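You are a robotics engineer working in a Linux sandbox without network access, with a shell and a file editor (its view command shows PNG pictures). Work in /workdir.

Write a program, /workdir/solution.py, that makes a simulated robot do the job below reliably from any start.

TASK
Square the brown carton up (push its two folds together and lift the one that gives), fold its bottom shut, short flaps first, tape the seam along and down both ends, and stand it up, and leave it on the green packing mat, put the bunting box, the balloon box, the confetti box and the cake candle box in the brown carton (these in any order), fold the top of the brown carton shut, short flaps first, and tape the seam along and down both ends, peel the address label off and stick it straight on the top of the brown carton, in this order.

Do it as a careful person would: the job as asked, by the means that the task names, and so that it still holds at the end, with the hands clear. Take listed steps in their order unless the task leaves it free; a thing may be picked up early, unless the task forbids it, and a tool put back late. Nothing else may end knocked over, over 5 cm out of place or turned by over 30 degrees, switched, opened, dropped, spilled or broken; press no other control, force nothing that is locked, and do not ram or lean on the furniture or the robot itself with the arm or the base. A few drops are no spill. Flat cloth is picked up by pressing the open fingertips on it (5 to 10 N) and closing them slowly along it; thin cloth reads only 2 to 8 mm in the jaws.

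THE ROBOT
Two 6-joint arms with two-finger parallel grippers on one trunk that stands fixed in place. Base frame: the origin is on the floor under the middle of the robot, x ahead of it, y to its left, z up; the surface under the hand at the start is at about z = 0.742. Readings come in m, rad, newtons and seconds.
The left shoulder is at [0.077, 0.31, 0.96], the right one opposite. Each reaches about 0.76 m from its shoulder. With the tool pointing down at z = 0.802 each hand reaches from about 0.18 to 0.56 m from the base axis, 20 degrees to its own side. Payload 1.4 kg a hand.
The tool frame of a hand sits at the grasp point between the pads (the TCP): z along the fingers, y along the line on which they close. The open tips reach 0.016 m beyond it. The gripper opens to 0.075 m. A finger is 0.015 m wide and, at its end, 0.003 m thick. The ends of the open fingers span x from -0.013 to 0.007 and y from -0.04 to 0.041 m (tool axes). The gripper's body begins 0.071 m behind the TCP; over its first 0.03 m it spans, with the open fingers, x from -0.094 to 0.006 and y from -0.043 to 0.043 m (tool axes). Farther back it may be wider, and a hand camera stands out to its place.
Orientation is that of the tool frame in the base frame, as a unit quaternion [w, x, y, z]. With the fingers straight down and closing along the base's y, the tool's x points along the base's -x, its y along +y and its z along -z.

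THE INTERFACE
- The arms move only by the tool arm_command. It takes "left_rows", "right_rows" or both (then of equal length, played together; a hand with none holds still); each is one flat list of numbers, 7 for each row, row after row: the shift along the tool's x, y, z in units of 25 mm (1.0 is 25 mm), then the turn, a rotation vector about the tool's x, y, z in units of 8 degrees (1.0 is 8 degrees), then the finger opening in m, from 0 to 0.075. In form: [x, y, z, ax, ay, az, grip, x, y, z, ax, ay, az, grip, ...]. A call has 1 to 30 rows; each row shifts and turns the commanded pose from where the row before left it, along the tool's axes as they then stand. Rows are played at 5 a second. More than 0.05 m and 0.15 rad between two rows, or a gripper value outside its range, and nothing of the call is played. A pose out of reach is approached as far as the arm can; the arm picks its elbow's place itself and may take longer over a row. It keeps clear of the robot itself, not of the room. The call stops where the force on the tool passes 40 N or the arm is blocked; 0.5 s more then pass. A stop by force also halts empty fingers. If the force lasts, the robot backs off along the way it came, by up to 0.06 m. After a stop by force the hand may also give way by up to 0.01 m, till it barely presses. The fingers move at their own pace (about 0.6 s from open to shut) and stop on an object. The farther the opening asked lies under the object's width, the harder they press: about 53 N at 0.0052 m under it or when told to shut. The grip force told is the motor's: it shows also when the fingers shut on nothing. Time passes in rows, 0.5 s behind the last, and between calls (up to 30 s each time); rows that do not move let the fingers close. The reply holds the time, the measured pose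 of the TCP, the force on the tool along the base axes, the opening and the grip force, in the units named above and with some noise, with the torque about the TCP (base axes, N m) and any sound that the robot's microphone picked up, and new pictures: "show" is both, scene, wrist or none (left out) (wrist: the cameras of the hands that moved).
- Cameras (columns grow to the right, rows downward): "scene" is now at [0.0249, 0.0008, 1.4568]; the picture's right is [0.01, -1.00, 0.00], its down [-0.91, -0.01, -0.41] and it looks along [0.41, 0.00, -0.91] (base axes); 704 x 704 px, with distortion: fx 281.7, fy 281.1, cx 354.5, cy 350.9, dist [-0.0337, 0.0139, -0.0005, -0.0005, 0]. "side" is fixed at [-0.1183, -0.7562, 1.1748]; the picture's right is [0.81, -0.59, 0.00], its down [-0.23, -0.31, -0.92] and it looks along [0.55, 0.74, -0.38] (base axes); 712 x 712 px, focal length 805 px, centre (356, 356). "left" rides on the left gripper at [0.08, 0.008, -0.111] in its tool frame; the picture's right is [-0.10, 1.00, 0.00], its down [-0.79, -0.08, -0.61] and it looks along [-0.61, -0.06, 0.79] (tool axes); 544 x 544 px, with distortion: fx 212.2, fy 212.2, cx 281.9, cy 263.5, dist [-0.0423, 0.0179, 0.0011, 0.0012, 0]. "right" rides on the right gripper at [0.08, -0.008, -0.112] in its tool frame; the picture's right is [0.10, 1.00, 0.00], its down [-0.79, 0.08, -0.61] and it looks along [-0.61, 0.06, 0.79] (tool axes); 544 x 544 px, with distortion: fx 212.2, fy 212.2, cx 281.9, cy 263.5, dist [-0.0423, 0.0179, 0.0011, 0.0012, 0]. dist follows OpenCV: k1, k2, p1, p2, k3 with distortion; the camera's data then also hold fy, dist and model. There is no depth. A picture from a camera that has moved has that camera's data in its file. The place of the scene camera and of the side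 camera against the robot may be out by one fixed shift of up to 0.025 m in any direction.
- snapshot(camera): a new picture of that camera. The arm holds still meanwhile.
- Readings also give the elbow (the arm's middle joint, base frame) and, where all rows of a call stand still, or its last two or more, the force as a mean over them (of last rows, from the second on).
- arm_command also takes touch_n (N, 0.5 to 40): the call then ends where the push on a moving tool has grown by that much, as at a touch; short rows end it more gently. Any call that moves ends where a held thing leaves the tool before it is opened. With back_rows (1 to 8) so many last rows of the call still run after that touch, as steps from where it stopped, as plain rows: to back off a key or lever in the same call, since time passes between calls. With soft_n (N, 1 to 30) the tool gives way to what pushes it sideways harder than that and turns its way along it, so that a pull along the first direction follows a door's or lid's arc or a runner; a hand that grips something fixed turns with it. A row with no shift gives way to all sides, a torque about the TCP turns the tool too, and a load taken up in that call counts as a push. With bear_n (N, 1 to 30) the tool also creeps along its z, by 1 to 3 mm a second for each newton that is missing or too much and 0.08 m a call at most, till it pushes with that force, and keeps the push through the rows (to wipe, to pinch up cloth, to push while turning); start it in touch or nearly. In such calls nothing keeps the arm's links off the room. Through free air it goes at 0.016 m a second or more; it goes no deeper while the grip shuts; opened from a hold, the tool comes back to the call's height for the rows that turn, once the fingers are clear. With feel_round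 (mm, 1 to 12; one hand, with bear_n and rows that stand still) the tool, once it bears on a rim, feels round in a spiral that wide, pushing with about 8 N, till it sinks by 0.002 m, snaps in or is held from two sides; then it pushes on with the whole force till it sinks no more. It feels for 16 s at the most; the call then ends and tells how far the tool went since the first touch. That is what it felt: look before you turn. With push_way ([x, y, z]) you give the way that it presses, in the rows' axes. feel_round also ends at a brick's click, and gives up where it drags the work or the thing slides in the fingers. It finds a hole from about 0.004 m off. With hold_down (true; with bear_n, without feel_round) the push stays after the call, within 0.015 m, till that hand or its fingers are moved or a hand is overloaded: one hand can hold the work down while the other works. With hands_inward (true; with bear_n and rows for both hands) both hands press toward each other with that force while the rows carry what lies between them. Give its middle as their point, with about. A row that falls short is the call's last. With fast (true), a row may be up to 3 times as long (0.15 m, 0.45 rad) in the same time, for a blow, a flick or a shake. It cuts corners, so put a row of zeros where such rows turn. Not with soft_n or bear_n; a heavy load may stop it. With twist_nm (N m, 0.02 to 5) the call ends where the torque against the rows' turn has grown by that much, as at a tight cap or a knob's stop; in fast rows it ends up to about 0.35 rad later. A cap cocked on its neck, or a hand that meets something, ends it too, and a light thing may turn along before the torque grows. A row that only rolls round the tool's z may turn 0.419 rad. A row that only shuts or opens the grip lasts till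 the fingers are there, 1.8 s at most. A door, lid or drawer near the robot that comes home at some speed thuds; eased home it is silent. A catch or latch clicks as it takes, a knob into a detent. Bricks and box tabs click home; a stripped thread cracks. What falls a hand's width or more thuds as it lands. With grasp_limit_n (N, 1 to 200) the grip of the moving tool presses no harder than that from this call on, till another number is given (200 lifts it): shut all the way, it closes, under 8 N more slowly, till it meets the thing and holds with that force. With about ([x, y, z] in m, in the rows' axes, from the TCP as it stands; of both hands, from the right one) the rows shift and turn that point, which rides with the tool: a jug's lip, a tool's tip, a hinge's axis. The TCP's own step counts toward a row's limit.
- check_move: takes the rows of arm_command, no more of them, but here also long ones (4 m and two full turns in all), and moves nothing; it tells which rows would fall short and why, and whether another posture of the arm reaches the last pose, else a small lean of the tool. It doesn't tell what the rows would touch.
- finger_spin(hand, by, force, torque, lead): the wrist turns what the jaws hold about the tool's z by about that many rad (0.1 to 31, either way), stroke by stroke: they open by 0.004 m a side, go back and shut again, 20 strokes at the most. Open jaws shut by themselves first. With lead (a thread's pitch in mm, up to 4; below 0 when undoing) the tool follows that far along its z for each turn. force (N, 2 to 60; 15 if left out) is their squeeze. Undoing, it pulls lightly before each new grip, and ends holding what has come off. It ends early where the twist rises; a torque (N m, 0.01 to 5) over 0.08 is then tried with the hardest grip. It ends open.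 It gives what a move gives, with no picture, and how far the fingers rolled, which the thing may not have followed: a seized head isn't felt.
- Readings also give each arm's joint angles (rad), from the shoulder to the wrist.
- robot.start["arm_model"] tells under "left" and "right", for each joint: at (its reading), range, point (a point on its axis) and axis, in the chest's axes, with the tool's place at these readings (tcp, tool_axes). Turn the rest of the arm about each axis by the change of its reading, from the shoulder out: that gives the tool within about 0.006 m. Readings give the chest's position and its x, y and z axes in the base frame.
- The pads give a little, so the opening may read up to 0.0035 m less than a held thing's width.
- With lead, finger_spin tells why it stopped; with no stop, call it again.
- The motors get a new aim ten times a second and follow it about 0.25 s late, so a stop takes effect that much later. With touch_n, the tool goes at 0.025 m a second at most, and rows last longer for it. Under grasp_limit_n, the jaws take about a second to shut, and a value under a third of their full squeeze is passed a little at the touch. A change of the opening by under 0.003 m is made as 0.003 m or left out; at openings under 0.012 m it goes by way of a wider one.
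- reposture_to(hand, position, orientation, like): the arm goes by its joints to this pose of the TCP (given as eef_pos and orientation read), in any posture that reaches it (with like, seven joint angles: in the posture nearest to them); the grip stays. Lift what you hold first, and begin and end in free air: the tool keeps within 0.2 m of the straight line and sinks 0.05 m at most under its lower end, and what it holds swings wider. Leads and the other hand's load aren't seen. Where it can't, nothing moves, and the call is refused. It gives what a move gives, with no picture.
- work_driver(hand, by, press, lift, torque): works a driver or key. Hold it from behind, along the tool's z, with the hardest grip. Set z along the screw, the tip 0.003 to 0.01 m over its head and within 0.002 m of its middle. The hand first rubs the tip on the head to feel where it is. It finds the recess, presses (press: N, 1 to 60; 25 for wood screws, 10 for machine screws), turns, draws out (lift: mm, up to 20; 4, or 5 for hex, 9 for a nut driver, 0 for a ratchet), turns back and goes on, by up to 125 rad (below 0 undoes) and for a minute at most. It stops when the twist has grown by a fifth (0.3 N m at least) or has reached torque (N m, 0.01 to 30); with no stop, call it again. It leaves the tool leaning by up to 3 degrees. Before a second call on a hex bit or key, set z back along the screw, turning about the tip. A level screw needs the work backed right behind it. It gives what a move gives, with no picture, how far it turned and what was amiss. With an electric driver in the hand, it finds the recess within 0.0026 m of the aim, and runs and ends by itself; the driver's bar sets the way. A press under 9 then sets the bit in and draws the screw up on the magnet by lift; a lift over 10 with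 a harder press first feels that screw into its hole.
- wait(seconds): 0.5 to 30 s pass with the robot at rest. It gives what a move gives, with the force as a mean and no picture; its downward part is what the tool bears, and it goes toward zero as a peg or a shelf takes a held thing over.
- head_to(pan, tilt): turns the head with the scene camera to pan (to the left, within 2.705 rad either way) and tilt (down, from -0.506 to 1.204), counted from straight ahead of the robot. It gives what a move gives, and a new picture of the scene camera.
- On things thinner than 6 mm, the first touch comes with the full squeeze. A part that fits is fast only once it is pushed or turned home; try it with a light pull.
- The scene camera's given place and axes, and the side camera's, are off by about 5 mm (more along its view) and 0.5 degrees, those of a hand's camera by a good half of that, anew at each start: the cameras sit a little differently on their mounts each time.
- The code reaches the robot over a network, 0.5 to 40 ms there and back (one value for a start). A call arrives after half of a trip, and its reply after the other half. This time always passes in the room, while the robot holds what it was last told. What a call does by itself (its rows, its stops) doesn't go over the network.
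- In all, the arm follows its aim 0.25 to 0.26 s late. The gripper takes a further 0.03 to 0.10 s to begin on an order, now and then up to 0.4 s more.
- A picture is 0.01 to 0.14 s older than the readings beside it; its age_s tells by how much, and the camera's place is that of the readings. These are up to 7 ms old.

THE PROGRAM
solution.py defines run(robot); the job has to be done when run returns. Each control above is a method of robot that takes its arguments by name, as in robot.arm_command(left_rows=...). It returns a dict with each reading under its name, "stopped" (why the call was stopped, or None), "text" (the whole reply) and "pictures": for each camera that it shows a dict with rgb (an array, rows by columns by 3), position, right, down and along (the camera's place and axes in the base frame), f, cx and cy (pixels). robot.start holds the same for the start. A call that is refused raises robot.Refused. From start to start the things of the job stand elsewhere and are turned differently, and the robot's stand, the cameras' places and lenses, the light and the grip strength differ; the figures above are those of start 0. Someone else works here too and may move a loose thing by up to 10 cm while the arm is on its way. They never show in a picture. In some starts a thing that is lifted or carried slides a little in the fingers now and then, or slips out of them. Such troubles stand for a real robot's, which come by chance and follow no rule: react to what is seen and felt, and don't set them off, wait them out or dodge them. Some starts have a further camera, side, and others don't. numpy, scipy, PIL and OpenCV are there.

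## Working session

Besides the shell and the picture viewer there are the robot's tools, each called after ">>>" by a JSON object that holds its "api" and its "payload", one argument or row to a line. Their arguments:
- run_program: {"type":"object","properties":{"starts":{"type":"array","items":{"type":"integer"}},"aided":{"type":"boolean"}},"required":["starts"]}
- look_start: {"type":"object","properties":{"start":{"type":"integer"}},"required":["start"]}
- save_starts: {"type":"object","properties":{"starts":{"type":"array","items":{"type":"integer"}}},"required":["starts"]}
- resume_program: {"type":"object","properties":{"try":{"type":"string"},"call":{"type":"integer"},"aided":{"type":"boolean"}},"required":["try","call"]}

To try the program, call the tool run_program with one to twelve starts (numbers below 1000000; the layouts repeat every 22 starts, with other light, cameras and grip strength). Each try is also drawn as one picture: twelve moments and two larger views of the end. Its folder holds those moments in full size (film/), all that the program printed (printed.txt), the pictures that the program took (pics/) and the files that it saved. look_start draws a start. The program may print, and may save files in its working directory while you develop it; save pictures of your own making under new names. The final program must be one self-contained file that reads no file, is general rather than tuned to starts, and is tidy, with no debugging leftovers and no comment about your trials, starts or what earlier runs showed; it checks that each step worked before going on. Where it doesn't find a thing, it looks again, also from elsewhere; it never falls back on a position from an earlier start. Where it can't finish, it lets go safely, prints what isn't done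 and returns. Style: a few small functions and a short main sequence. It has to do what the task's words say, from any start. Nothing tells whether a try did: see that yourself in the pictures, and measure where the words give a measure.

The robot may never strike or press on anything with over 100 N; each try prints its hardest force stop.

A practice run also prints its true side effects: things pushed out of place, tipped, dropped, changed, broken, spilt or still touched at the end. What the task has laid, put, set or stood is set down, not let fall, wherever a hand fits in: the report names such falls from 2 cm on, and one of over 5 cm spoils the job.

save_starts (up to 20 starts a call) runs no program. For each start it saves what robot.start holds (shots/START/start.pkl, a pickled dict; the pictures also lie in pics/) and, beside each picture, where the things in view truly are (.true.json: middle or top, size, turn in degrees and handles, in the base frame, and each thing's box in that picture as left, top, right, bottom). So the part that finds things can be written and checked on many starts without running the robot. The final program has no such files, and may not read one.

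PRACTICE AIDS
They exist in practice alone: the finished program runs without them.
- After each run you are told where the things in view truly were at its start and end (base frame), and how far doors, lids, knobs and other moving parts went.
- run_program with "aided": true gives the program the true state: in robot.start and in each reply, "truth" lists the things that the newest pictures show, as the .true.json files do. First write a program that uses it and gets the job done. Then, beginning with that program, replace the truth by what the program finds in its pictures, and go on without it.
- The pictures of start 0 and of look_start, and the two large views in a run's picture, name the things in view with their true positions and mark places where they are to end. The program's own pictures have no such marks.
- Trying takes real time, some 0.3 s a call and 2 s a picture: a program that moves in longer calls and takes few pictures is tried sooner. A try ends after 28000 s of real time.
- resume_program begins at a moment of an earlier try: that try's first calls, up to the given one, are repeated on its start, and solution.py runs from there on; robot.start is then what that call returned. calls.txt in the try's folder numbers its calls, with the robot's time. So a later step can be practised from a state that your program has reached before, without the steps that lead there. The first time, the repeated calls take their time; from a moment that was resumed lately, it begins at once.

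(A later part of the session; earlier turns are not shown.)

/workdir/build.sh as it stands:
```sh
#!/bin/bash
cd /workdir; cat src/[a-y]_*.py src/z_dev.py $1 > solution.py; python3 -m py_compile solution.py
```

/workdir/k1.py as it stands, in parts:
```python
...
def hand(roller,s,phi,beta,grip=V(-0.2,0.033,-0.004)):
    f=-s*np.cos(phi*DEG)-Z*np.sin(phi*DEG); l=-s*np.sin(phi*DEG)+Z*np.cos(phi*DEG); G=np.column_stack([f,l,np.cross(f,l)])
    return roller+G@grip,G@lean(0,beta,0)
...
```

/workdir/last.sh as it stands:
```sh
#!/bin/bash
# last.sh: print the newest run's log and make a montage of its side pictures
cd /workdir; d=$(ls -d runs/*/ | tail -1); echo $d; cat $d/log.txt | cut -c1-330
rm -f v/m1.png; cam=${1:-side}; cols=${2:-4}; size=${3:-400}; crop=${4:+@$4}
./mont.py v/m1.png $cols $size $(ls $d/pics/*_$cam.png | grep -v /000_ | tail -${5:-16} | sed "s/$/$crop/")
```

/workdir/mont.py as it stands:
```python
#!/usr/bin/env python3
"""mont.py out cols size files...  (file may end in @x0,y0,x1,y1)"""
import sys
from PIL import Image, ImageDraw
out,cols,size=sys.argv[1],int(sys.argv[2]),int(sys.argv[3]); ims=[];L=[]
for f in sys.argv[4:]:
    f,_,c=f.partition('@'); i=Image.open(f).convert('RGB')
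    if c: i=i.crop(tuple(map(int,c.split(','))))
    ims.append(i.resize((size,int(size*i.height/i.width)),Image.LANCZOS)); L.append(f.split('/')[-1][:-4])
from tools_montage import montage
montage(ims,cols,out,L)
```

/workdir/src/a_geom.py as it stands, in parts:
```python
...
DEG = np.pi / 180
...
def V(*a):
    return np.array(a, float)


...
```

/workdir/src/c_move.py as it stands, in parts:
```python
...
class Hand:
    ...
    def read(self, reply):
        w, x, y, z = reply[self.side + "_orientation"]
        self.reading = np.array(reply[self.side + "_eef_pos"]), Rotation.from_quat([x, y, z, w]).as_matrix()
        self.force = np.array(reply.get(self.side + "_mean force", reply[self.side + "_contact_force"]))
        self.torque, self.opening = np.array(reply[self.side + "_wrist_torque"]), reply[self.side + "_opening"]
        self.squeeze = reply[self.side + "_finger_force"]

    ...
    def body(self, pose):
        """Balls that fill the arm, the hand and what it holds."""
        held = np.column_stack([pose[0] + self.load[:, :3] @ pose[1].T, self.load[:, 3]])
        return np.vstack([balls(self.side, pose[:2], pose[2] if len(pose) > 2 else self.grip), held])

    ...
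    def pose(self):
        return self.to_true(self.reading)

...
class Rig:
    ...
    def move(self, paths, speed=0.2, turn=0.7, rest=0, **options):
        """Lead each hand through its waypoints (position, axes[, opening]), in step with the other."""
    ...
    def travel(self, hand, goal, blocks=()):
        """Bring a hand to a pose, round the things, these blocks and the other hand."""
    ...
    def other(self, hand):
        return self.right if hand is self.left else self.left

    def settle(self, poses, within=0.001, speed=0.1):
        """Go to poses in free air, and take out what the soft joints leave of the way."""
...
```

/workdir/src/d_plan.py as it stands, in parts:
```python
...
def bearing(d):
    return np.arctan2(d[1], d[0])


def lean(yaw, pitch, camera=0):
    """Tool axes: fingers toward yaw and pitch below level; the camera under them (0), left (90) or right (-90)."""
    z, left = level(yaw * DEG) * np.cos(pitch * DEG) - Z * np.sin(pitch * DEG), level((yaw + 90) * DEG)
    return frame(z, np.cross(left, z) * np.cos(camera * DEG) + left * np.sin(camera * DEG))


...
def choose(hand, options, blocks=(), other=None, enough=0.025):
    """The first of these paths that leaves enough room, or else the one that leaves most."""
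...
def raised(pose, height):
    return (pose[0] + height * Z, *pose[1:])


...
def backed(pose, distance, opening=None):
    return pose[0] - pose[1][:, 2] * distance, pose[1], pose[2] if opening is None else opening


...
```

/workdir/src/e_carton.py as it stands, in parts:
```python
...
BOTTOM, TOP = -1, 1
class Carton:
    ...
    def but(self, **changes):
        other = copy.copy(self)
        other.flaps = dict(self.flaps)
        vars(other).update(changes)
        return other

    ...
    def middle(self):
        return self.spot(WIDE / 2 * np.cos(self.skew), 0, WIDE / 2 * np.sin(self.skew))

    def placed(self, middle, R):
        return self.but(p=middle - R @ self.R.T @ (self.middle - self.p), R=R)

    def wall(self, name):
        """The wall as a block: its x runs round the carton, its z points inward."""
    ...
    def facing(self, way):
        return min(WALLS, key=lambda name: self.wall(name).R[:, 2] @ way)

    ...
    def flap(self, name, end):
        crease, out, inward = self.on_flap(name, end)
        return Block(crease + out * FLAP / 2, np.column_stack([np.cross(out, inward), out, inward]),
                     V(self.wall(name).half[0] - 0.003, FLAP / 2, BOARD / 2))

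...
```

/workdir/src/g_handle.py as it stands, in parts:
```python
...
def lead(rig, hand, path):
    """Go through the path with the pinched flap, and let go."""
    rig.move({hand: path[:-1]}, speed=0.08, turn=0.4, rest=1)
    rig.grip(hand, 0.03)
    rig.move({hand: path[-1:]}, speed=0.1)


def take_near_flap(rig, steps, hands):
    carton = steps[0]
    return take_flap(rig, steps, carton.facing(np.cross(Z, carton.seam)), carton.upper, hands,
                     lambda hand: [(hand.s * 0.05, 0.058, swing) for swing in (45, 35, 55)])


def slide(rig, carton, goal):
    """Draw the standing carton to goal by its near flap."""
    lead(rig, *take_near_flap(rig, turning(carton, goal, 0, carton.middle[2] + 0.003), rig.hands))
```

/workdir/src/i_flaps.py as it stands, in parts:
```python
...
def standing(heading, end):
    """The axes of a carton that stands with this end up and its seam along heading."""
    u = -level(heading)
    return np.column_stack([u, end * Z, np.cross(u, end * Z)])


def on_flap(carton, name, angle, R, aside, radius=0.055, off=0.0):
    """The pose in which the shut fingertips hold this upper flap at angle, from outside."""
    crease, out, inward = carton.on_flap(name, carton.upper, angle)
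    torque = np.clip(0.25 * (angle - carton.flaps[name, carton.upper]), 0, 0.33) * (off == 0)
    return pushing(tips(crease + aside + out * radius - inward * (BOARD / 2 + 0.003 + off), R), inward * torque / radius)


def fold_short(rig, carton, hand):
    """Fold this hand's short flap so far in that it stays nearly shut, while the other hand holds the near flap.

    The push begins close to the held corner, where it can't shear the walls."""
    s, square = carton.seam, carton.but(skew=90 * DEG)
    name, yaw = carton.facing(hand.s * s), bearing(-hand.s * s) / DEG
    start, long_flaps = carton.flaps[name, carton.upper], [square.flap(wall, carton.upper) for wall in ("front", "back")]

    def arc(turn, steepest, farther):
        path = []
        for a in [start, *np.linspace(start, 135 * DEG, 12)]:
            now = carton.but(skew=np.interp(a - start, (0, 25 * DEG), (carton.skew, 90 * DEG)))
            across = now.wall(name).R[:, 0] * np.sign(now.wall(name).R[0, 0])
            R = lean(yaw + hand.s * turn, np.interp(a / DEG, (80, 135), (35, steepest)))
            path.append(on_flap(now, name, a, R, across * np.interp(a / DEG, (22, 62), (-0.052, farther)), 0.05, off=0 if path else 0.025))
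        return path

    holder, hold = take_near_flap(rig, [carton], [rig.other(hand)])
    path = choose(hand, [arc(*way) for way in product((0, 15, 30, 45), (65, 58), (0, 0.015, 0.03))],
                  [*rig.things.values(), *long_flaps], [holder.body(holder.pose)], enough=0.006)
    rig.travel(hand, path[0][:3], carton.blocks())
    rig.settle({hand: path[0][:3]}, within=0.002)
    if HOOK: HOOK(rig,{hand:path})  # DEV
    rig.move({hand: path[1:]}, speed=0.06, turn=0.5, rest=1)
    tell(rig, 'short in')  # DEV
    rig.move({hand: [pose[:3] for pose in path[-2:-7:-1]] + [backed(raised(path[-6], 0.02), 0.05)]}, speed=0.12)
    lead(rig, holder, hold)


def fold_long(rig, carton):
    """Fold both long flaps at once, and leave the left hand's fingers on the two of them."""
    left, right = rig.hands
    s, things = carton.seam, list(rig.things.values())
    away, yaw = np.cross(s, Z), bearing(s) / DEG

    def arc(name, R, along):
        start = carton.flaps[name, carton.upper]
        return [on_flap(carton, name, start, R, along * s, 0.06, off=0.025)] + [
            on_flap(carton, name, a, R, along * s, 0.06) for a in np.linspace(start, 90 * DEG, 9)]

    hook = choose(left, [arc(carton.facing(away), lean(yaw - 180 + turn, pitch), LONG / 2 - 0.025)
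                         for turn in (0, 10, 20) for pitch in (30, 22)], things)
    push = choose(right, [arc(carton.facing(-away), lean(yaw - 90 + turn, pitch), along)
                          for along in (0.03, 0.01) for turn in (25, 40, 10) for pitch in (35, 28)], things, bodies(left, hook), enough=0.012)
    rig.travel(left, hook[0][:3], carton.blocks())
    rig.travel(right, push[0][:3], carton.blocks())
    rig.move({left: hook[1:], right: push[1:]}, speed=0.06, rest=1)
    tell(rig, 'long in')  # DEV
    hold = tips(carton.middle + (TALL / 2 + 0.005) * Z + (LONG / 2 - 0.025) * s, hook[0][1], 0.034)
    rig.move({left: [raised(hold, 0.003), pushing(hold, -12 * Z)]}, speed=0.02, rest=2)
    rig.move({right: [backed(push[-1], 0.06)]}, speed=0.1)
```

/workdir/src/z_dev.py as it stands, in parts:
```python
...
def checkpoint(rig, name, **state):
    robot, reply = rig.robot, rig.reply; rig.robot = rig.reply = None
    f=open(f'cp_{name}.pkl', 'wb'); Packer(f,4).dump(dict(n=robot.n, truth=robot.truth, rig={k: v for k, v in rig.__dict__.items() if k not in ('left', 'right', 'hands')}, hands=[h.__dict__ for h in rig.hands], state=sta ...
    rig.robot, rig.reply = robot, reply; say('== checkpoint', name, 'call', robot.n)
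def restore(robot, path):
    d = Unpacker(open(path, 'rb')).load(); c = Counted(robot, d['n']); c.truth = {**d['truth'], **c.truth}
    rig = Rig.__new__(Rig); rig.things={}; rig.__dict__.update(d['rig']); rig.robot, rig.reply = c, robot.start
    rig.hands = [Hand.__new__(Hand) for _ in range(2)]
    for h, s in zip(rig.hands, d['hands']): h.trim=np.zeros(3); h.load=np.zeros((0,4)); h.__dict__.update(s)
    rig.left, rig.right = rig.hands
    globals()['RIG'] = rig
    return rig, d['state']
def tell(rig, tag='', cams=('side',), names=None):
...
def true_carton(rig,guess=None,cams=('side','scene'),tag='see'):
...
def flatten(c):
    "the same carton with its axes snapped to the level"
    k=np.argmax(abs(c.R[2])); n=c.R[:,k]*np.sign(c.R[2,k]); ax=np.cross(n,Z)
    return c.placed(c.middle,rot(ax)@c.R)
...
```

View /workdir/v/m1.png

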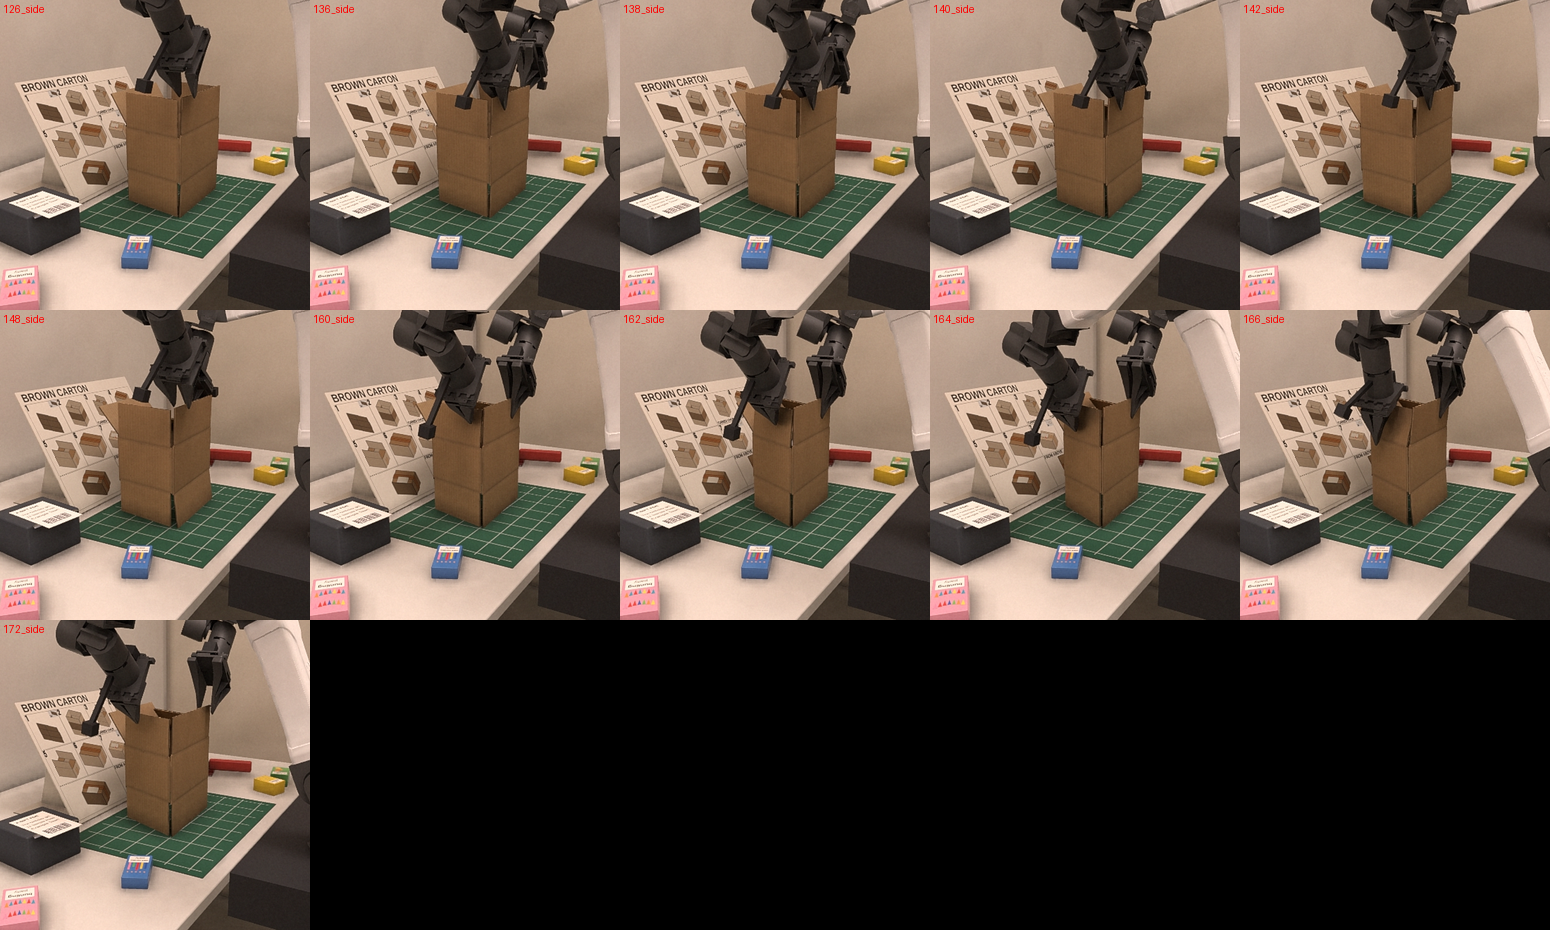

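```bash
cd /workdir && python3 - <<'EOF'
s=open('src/i_flaps.py').read()
i=s.index("def fold_short("); j=s.index("def fold_long(")
s=s[:i]+'''def fold_short(rig, carton, hand):
    """Fold this hand's short flap so far in that it stays nearly shut, while the other hand holds the near flap.

    A first stroke creases it close to the held corner, where the push can't shear the walls."""
    s, square = carton.seam, carton.but(skew=(90 - 4 * hand.s * (carton.upper == BOTTOM)) * DEG)
    name, yaw = carton.facing(hand.s * s), bearing(-hand.s * s) / DEG
    holder, hold = take_near_flap(rig, [carton], [rig.other(hand)])
    blocks = [*rig.things.values(), *[square.flap(wall, carton.upper) for wall in ("front", "back")]]

    def stroke(carton, first, last, asides):
        def arc(turn, steepest, aside):
            def at(now, a, off=0.0):
                across = now.wall(name).R[:, 0] * np.sign(now.wall(name).R[0, 0])
                R = lean(yaw + hand.s * turn, np.interp(a / DEG, (80, 135), (35, steepest)))
                return on_flap(now, name, a, R, across * aside, 0.052, off)
            return [at(carton, first, 0.025), at(carton, first, 0.001), *[at(square, a) for a in np.linspace(first + 0.15, last, 8)]]

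        path = choose(hand, [arc(*way) for way in product((0, 15, 30), (65, 58), asides)], blocks, [holder.body(holder.pose)], enough=0.006)
        rig.travel(hand, path[0][:3], carton.blocks())
        rig.settle({hand: path[0][:3]}, within=0.002)
        if HOOK: HOOK(rig,{hand:path})  # DEV
        rig.move({hand: path[1:]}, speed=0.06, turn=0.5, rest=1)
        tell(rig, 'short in')  # DEV
        rig.move({hand: [pose[:3] for pose in path[-2:-6:-1]] + [backed(raised(path[-5], 0.015), 0.04)]}, speed=0.12)
        tell(rig, 'short out')  # DEV

    if carton.flaps[name, carton.upper] < 25 * DEG:
        stroke(carton, carton.flaps[name, carton.upper], 55 * DEG, [-0.052])
        carton = carton.but()
        carton.flaps[name, carton.upper] = 28 * DEG
    stroke(carton, carton.flaps[name, carton.upper], 135 * DEG, (0, 0.015))
    lead(rig, holder, hold)


'''+s[j:]
open('src/i_flaps.py','w').write(s)
EOF
cat > e21.py <<'EOF'
def experiment(robot):
    global HOOK
    rig,st=restore(robot,'/workdir/runs/043_start7/cp_bottomup.pkl'); L,R=rig.hands; c=st['c']; m=rig.mat
    def HOOK(rig,paths):
        for h,p in paths.items():
            for n in (1,3): rig.move({h:p[n:n+2]},speed=0.06,turn=0.5); tell(rig,'step')
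            p[1:5]=[p[4]]
    fold_short(rig,c,R); g=c.but(skew=90*DEG); g.flaps['right',-1]=80*DEG; c=flatten(true_carton(rig,g))
    if c.flaps['right',-1]<1: return
    checkpoint(rig,'one',c=c)
    fold_short(rig,c,L); g=c.but(skew=90*DEG); g.flaps['left',-1]=80*DEG; c=flatten(true_carton(rig,g))
    if c.flaps['left',-1]<1: return
    g=c.placed(V(0.47,-0.05,c.middle[2]),standing(105*DEG,BOTTOM)); slide(rig,c,g); c=flatten(true_carton(rig,g))
    checkpoint(rig,'short',c=c)
    fold_long(rig,c); g=c.but(); g.flaps['front',-1]=g.flaps['back',-1]=90*DEG; c=flatten(true_carton(rig,g))
    checkpoint(rig,'long',c=c)
EOF
./build.sh e21.py; ./dry.py 7
```

```text
   choose left 0.071 [ 0.032 -0.706 -0.707] [-0.022  0.707 -0.707] 
   pinch 0.0
   choose right 0.006 [-0.031  0.819 -0.574] [ 0.022 -0.573 -0.819] blk7/ball8@9 0.006
   choose right 0.028 [-0.031  0.819 -0.574] [ 0.022 -0.573 -0.819] 
== checkpoint one call 125
   choose right 0.078 [-0.022  0.707 -0.707] [ 0.032 -0.706 -0.707] 
   pinch 0.0
   choose left 0.006 [ 0.031 -0.819 -0.574] [-0.022  0.573 -0.819] blk7/ball9@9 0.006
   choose left 0.028 [ 0.031 -0.819 -0.574] [-0.022  0.573 -0.819] 
   choose left 0.071 [ 0.032 -0.706 -0.707] [-0.022  0.707 -0.707] 
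   choose right 0.005 [-0.016  0.573 -0.819] [-0.035  0.818  0.574] J6@2 0.005, J4@8 0.009
   pinch 0.0
== checkpoint short call 159
   choose left 0.055 [ 0.224 -0.837 -0.5  ] [-0.129  0.483 -0.866] 
   choose right 0.051 [ 0.628  0.527 -0.574] [-0.439 -0.369 -0.819] 
== checkpoint long call 165
```

>>> {"api": "resume_program", "payload": {
  "try": "043_start7",
  "call": 99,
  "aided": true
}}

```text
start 7: the program ran to its end; ended at 236 s after 60 calls; force stops 0; side effects: none; picture: runs/044_start7/film.png
truly, at the start (base frame, m): brown carton middle [0.454, 0.11, 0.744], turned -88.0 degrees; green packing mat top [0.435, 0.05, 0.742], turned -90.0 degrees; bunting box middle [0.458, 0.515, 0.755], turned 44.0 degrees; brown carton inside top [0.41, 0.109, 0.82], turned -88.0 degrees; balloon box middle [0.323, -0.36, 0.758], turned -169.0 degrees; confetti box middle [0.325, -0.263, 0.757], turned -109.0 degrees; cake candle box middle [0.379, 0.318, 0.751], turned 25.0 degrees; address label middle [0.562, 0.345, 0.816], turned -98.0 degrees; brown carton back bottom flap middle [0.37, -0.042, 0.753], turned to 0.0 degrees (shut 90.0, open 0.0); brown carton left bottom flap middle [0.369, 0.138, 0.75], turned to 0.0 degrees (shut 90.0, open 0.0); brown carton right bottom flap middle [0.374, -0.072, 0.746], turned to -0.0 degrees (shut 90.0, open 0.0); brown carton front bottom flap middle [0.366, 0.107, 0.744], turned to 0.0 degrees (shut 90.0, open 0.0); brown carton left wall middle [0.454, 0.14, 0.75], turned to 2.0 degrees (shut 90.0, open 0.0); brown carton back wall middle [0.459, -0.04, 0.753], turned to 178.0 degrees (shut 90.0, open 0.0); brown carton left top flap middle [0.539, 0.142, 0.75], turned to 0.0 degrees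 (shut 90.0, open 0.0); label feeder middle [0.588, 0.341, 0.777], turned -98.0 degrees
truly, at the end (base frame, m): brown carton middle [0.394, 0.028, 0.868], turned -89.0 degrees; bunting box middle [0.458, 0.515, 0.755], turned 44.0 degrees; brown carton inside top [0.471, 0.03, 0.913], turned -89.0 degrees; balloon box middle [0.323, -0.36, 0.758], turned -169.0 degrees; confetti box middle [0.325, -0.263, 0.757], turned -109.0 degrees; cake candle box middle [0.379, 0.318, 0.751], turned 25.0 degrees; address label middle [0.562, 0.345, 0.816], turned -98.0 degrees; brown carton left bottom flap middle [0.463, 0.104, 0.953], turned to 4.8 degrees (shut 90.0, open 0.0); brown carton front bottom flap middle [0.394, 0.028, 0.957], turned to -0.4 degrees (shut 90.0, open 0.0); brown carton left wall middle [0.464, 0.107, 0.868], turned to 66.7 degrees (shut 90.0, open 0.0); brown carton right bottom flap middle [0.479, -0.078, 0.937], turned to 56.0 degrees (shut 90.0, open 0.0); brown carton right wall middle [0.467, -0.107, 0.868], turned to 66.7 degrees (shut 90.0, open 0.0); brown carton back bottom flap middle [0.557, -0.028, 0.952], turned to -31.5 degrees (shut 90.0, open 0.0); brown carton left top flap middle [0.464, 0.107, 0.784], turned to -0.0 degrees (shut 90.0, open 0.0); brown carton back wall middle [0.537, -0.028, 0.868], turned to 113.3 degrees (shut 90.0, open 0.0); brown carton front top flap middle [0.394, 0.028, 0.78], turned to -0.1 degrees (shut 90.0, open 0.0)
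truly, parts that move: brown carton back bottom flap turns from 90 (shut) to 0 (open) degrees: 0 at the start, -31.5 to 0 on the way, -31.5 at the end; brown carton left bottom flap turns from 90 (shut) to 0 (open) degrees: 0 at the start, 0 to 17.9 on the way, 4.8 at the end; brown carton right bottom flap turns from 90 (shut) to 0 (open) degrees: -0 at the start, -0 to 135.2 on the way, 56 at the end; brown carton front bottom flap turns from 90 (shut) to 0 (open) degrees: 0 at the start, -7.3 to 0 on the way, -0.4 at the end; brown carton left wall turns from 90 (shut) to 0 (open) degrees: 2 at the start, 2 to 91 on the way, 66.7 at the end; brown carton back wall turns from 90 (shut) to 0 (open) degrees: 178 at the start, 89 to 178 on the way, 113.3 at the end; brown carton left top flap turns from 90 (shut) to 0 (open) degrees: 0 at the start, 0 to 0 on the way, -0 at the end; brown carton back top flap turns from 90 (shut) to 0 (open) degrees: 0 at the start, 0 to 0 on the way, 0 at the end
```

```bash
cd /workdir && ./last.sh side 5 310 100,110,540,550 10 | grep -v choose | head -34
```

```text
runs/044_start7/
   pinch 0.0028
[107] step L [0.391 0.085 0.977] [1. 1. 2.] R [ 0.419 -0.081  0.977] [-3. -2.  0.] C [0.394, 0.035, 0.868] y-88.0 t90 bB=-30 fB=-1 fT=1 lwall=75 rB=11 rwall=75
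[109] step L [0.392 0.085 0.978] [2. 1. 2.] R [ 0.416 -0.07   0.973] [ 1. -5.  3.] C [0.395, 0.036, 0.868] y-87.0 t90 bB=-30 fB=-1 fT=1 lwall=74 rB=21 rwall=74
[111] short in L [0.392 0.085 0.978] [0. 2. 2.] R [ 0.416 -0.046  0.957] [ 1. -5.  4.] C [0.395, 0.036, 0.868] y-87.0 t90 bB=-30 fB=-1 fT=1 lwall=79 rB=54 rwall=79
[113] short out L [0.392 0.085 0.978] [0. 1. 3.] R [ 0.421 -0.094  1.01 ] [-1.  1. -1.] C [0.395, 0.036, 0.868] y-87.0 t90 bB=-30 fB=-1 fT=1 lwall=79 rB=25 rwall=79
[117] step L [0.392 0.085 0.978] [1. 2. 2.] R [ 0.47  -0.05   0.969] [ 0. -2.  0.] C [0.395, 0.036, 0.868] y-87.0 t90 bB=-30 fB=-1 fT=1 lwall=91 rB=35 rwall=91
[119] step L [0.392 0.085 0.978] [0. 2. 3.] R [ 0.468 -0.034  0.95 ] [ 1. -2.  5.] C [0.395, 0.036, 0.868] y-87.0 t90 bB=-30 fB=-1 fT=1 lwall=91 rB=65 rwall=91
[121] short in L [0.392 0.084 0.977] [-0. -2. -0.] R [ 0.469 -0.039  0.894] [-1.  3.  4.] C [0.392, 0.032, 0.868] y-88.0 t90 bB=-30 fB=-1 lwall=86 rB=135 rwall=86
[123] short out L [0.392 0.084 0.977] [-0.  1.  2.] R [ 0.471 -0.061  0.974] [ 1.  0. -1.] C [0.392, 0.032, 0.868] y-88.0 t90 bB=-30 fB=-1 fT=1 lwall=87 rB=72 rwall=87
[128] see L [0.389 0.116 1.007] [-0. -0. -1.] R [ 0.471 -0.061  0.975] [ 1. -0. -1.] C [0.393, 0.032, 0.868] y-88.0 t90 bB=-30 fB=-1 lwall=87 rB=72 rwall=87
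== checkpoint one call 128
   pinch 0.0028
[137] step L [0.415 0.148 0.975] [ 1.  2. -0.] R [ 0.393 -0.019  0.978] [-1. -3.  0.] C [0.392, 0.033, 0.869] y-89.0 t90 bB=-30 fT=1 lB=7 lwall=86 rB=72 rwall=86
[139] step L [0.416 0.138 0.972] [2. 4. 2.] R [ 0.393 -0.019  0.978] [-1. -2.  2.] C [0.393, 0.032, 0.868] y-89.0 t90 bB=-30 fT=1 lB=12 lwall=78 rB=70 rwall=78
[141] short in L [0.428 0.132 0.946] [ 3. 14.  3.] R [ 0.392 -0.022  0.977] [-2. -7.  4.] C [0.393, 0.028, 0.868] y-88.0 t90 bB=-30 fB=-1 lB=13 lwall=74 rB=64 rwall=74
[143] short out L [0.413 0.165 1.009] [-2. -1. -1.] R [ 0.392 -0.02   0.978] [-1. -0. -1.] C [0.392, 0.03, 0.869] y-89.0 t90 bB=-30 fT=1 lB=1 lwall=74 rB=64 rwall=74
[148] step L [0.466 0.12  0.967] [4. 2. 1.] R [ 0.392 -0.02   0.977] [-1. -2.  1.] C [0.392, 0.03, 0.868] y-89.0 t90 bB=-31 fT=1 lB=7 lwall=69 rB=59 rwall=69
[150] step L [0.472 0.113 0.941] [2. 6. 2.] R [ 0.392 -0.02   0.978] [-2. -3.  2.] C [0.392, 0.03, 0.868] y-89.0 t90 bB=-32 fB=-1 fT=1 lB=7 lwall=65 rB=55 rwall=65
[152] short in L [0.475 0.114 0.913] [ 3. 15. 31.] R [ 0.398 -0.024  0.976] [-3. -7.  2.] C [0.405, 0.025, 0.868] y-89.0 t90 bB=-32 fB=-7 fT=-7 lB=18 lwall=59 rB=49 rwall=59
[154] short out L [0.463 0.13  0.975] [ 1. -0. -1.] R [ 0.393 -0.022  0.977] [ 0. -2.  1.] C [0.394, 0.028, 0.868] y-89.0 t90 bB=-32 lB=5 lwall=67 rB=56 rwall=67
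[159] see L [0.463 0.13  0.975] [ 1. -0.  0.] R [ 0.394 -0.05   1.007] [ 0.  0. -1.] C [0.394, 0.028, 0.868] y-89.0 t90 bB=-32 lB=5 lwall=67 rB=56 rwall=67
```

```bash
cd /workdir && ls && wc -l src/*.py && cat build.sh last.sh && cat e21.py
```

```text
D7.pkl
__pycache__
a1.py
a2.py
b1.py
build.sh
dev.py
dry.py
e1.py
e10.py
e11.py
e12.py
e13.py
e14.py
e15.py
e16.py
e17.py
e18.py
e19.py
e2.py
e20.py
e21.py
e3.py
e4.py
e5.py
e6.py
e7.py
e8.py
e9.py
g1.py
k1.py
k2.py
k3.py
k4.py
k5.py
kin.py
last.sh
lay.py
lib0.py
mont.py
p1.py
pics
runs
shots
solution.py
src
start0
t1.py
tgrid.py
tools_montage.py
top.py
v
vis0.py
  151 src/a_geom.py
  125 src/b_cam.py
  213 src/c_move.py
  130 src/d_plan.py
   68 src/e_carton.py
   49 src/g_handle.py
  109 src/h_square.py
   73 src/i_flaps.py
  135 src/z_dev.py
 1053 total
#!/bin/bash
cd /workdir; cat src/[a-y]_*.py src/z_dev.py $1 > solution.py; python3 -m py_compile solution.py
#!/bin/bash
# last.sh: print the newest run's log and make a montage of its side pictures
cd /workdir; d=$(ls -d runs/*/ | tail -1); echo $d; cat $d/log.txt | cut -c1-330
rm -f v/m1.png; cam=${1:-side}; cols=${2:-4}; size=${3:-400}; crop=${4:+@$4}
./mont.py v/m1.png $cols $size $(ls $d/pics/*_$cam.png | grep -v /000_ | tail -${5:-16} | sed "s/$/$crop/")
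def experiment(robot):
    global HOOK
    rig,st=restore(robot,'/workdir/runs/043_start7/cp_bottomup.pkl'); L,R=rig.hands; c=st['c']; m=rig.mat
    def HOOK(rig,paths):
        for h,p in paths.items():
            for n in (1,3): rig.move({h:p[n:n+2]},speed=0.06,turn=0.5); tell(rig,'step')
            p[1:5]=[p[4]]
    fold_short(rig,c,R); g=c.but(skew=90*DEG); g.flaps['right',-1]=80*DEG; c=flatten(true_carton(rig,g))
    if c.flaps['right',-1]<1: return
    checkpoint(rig,'one',c=c)
    fold_short(rig,c,L); g=c.but(skew=90*DEG); g.flaps['left',-1]=80*DEG; c=flatten(true_carton(rig,g))
    if c.flaps['left',-1]<1: return
    g=c.placed(V(0.47,-0.05,c.middle[2]),standing(105*DEG,BOTTOM)); slide(rig,c,g); c=flatten(true_carton(rig,g))
    checkpoint(rig,'short',c=c)
    fold_long(rig,c); g=c.but(); g.flaps['front',-1]=g.flaps['back',-1]=90*DEG; c=flatten(true_carton(rig,g))
    checkpoint(rig,'long',c=c)
```

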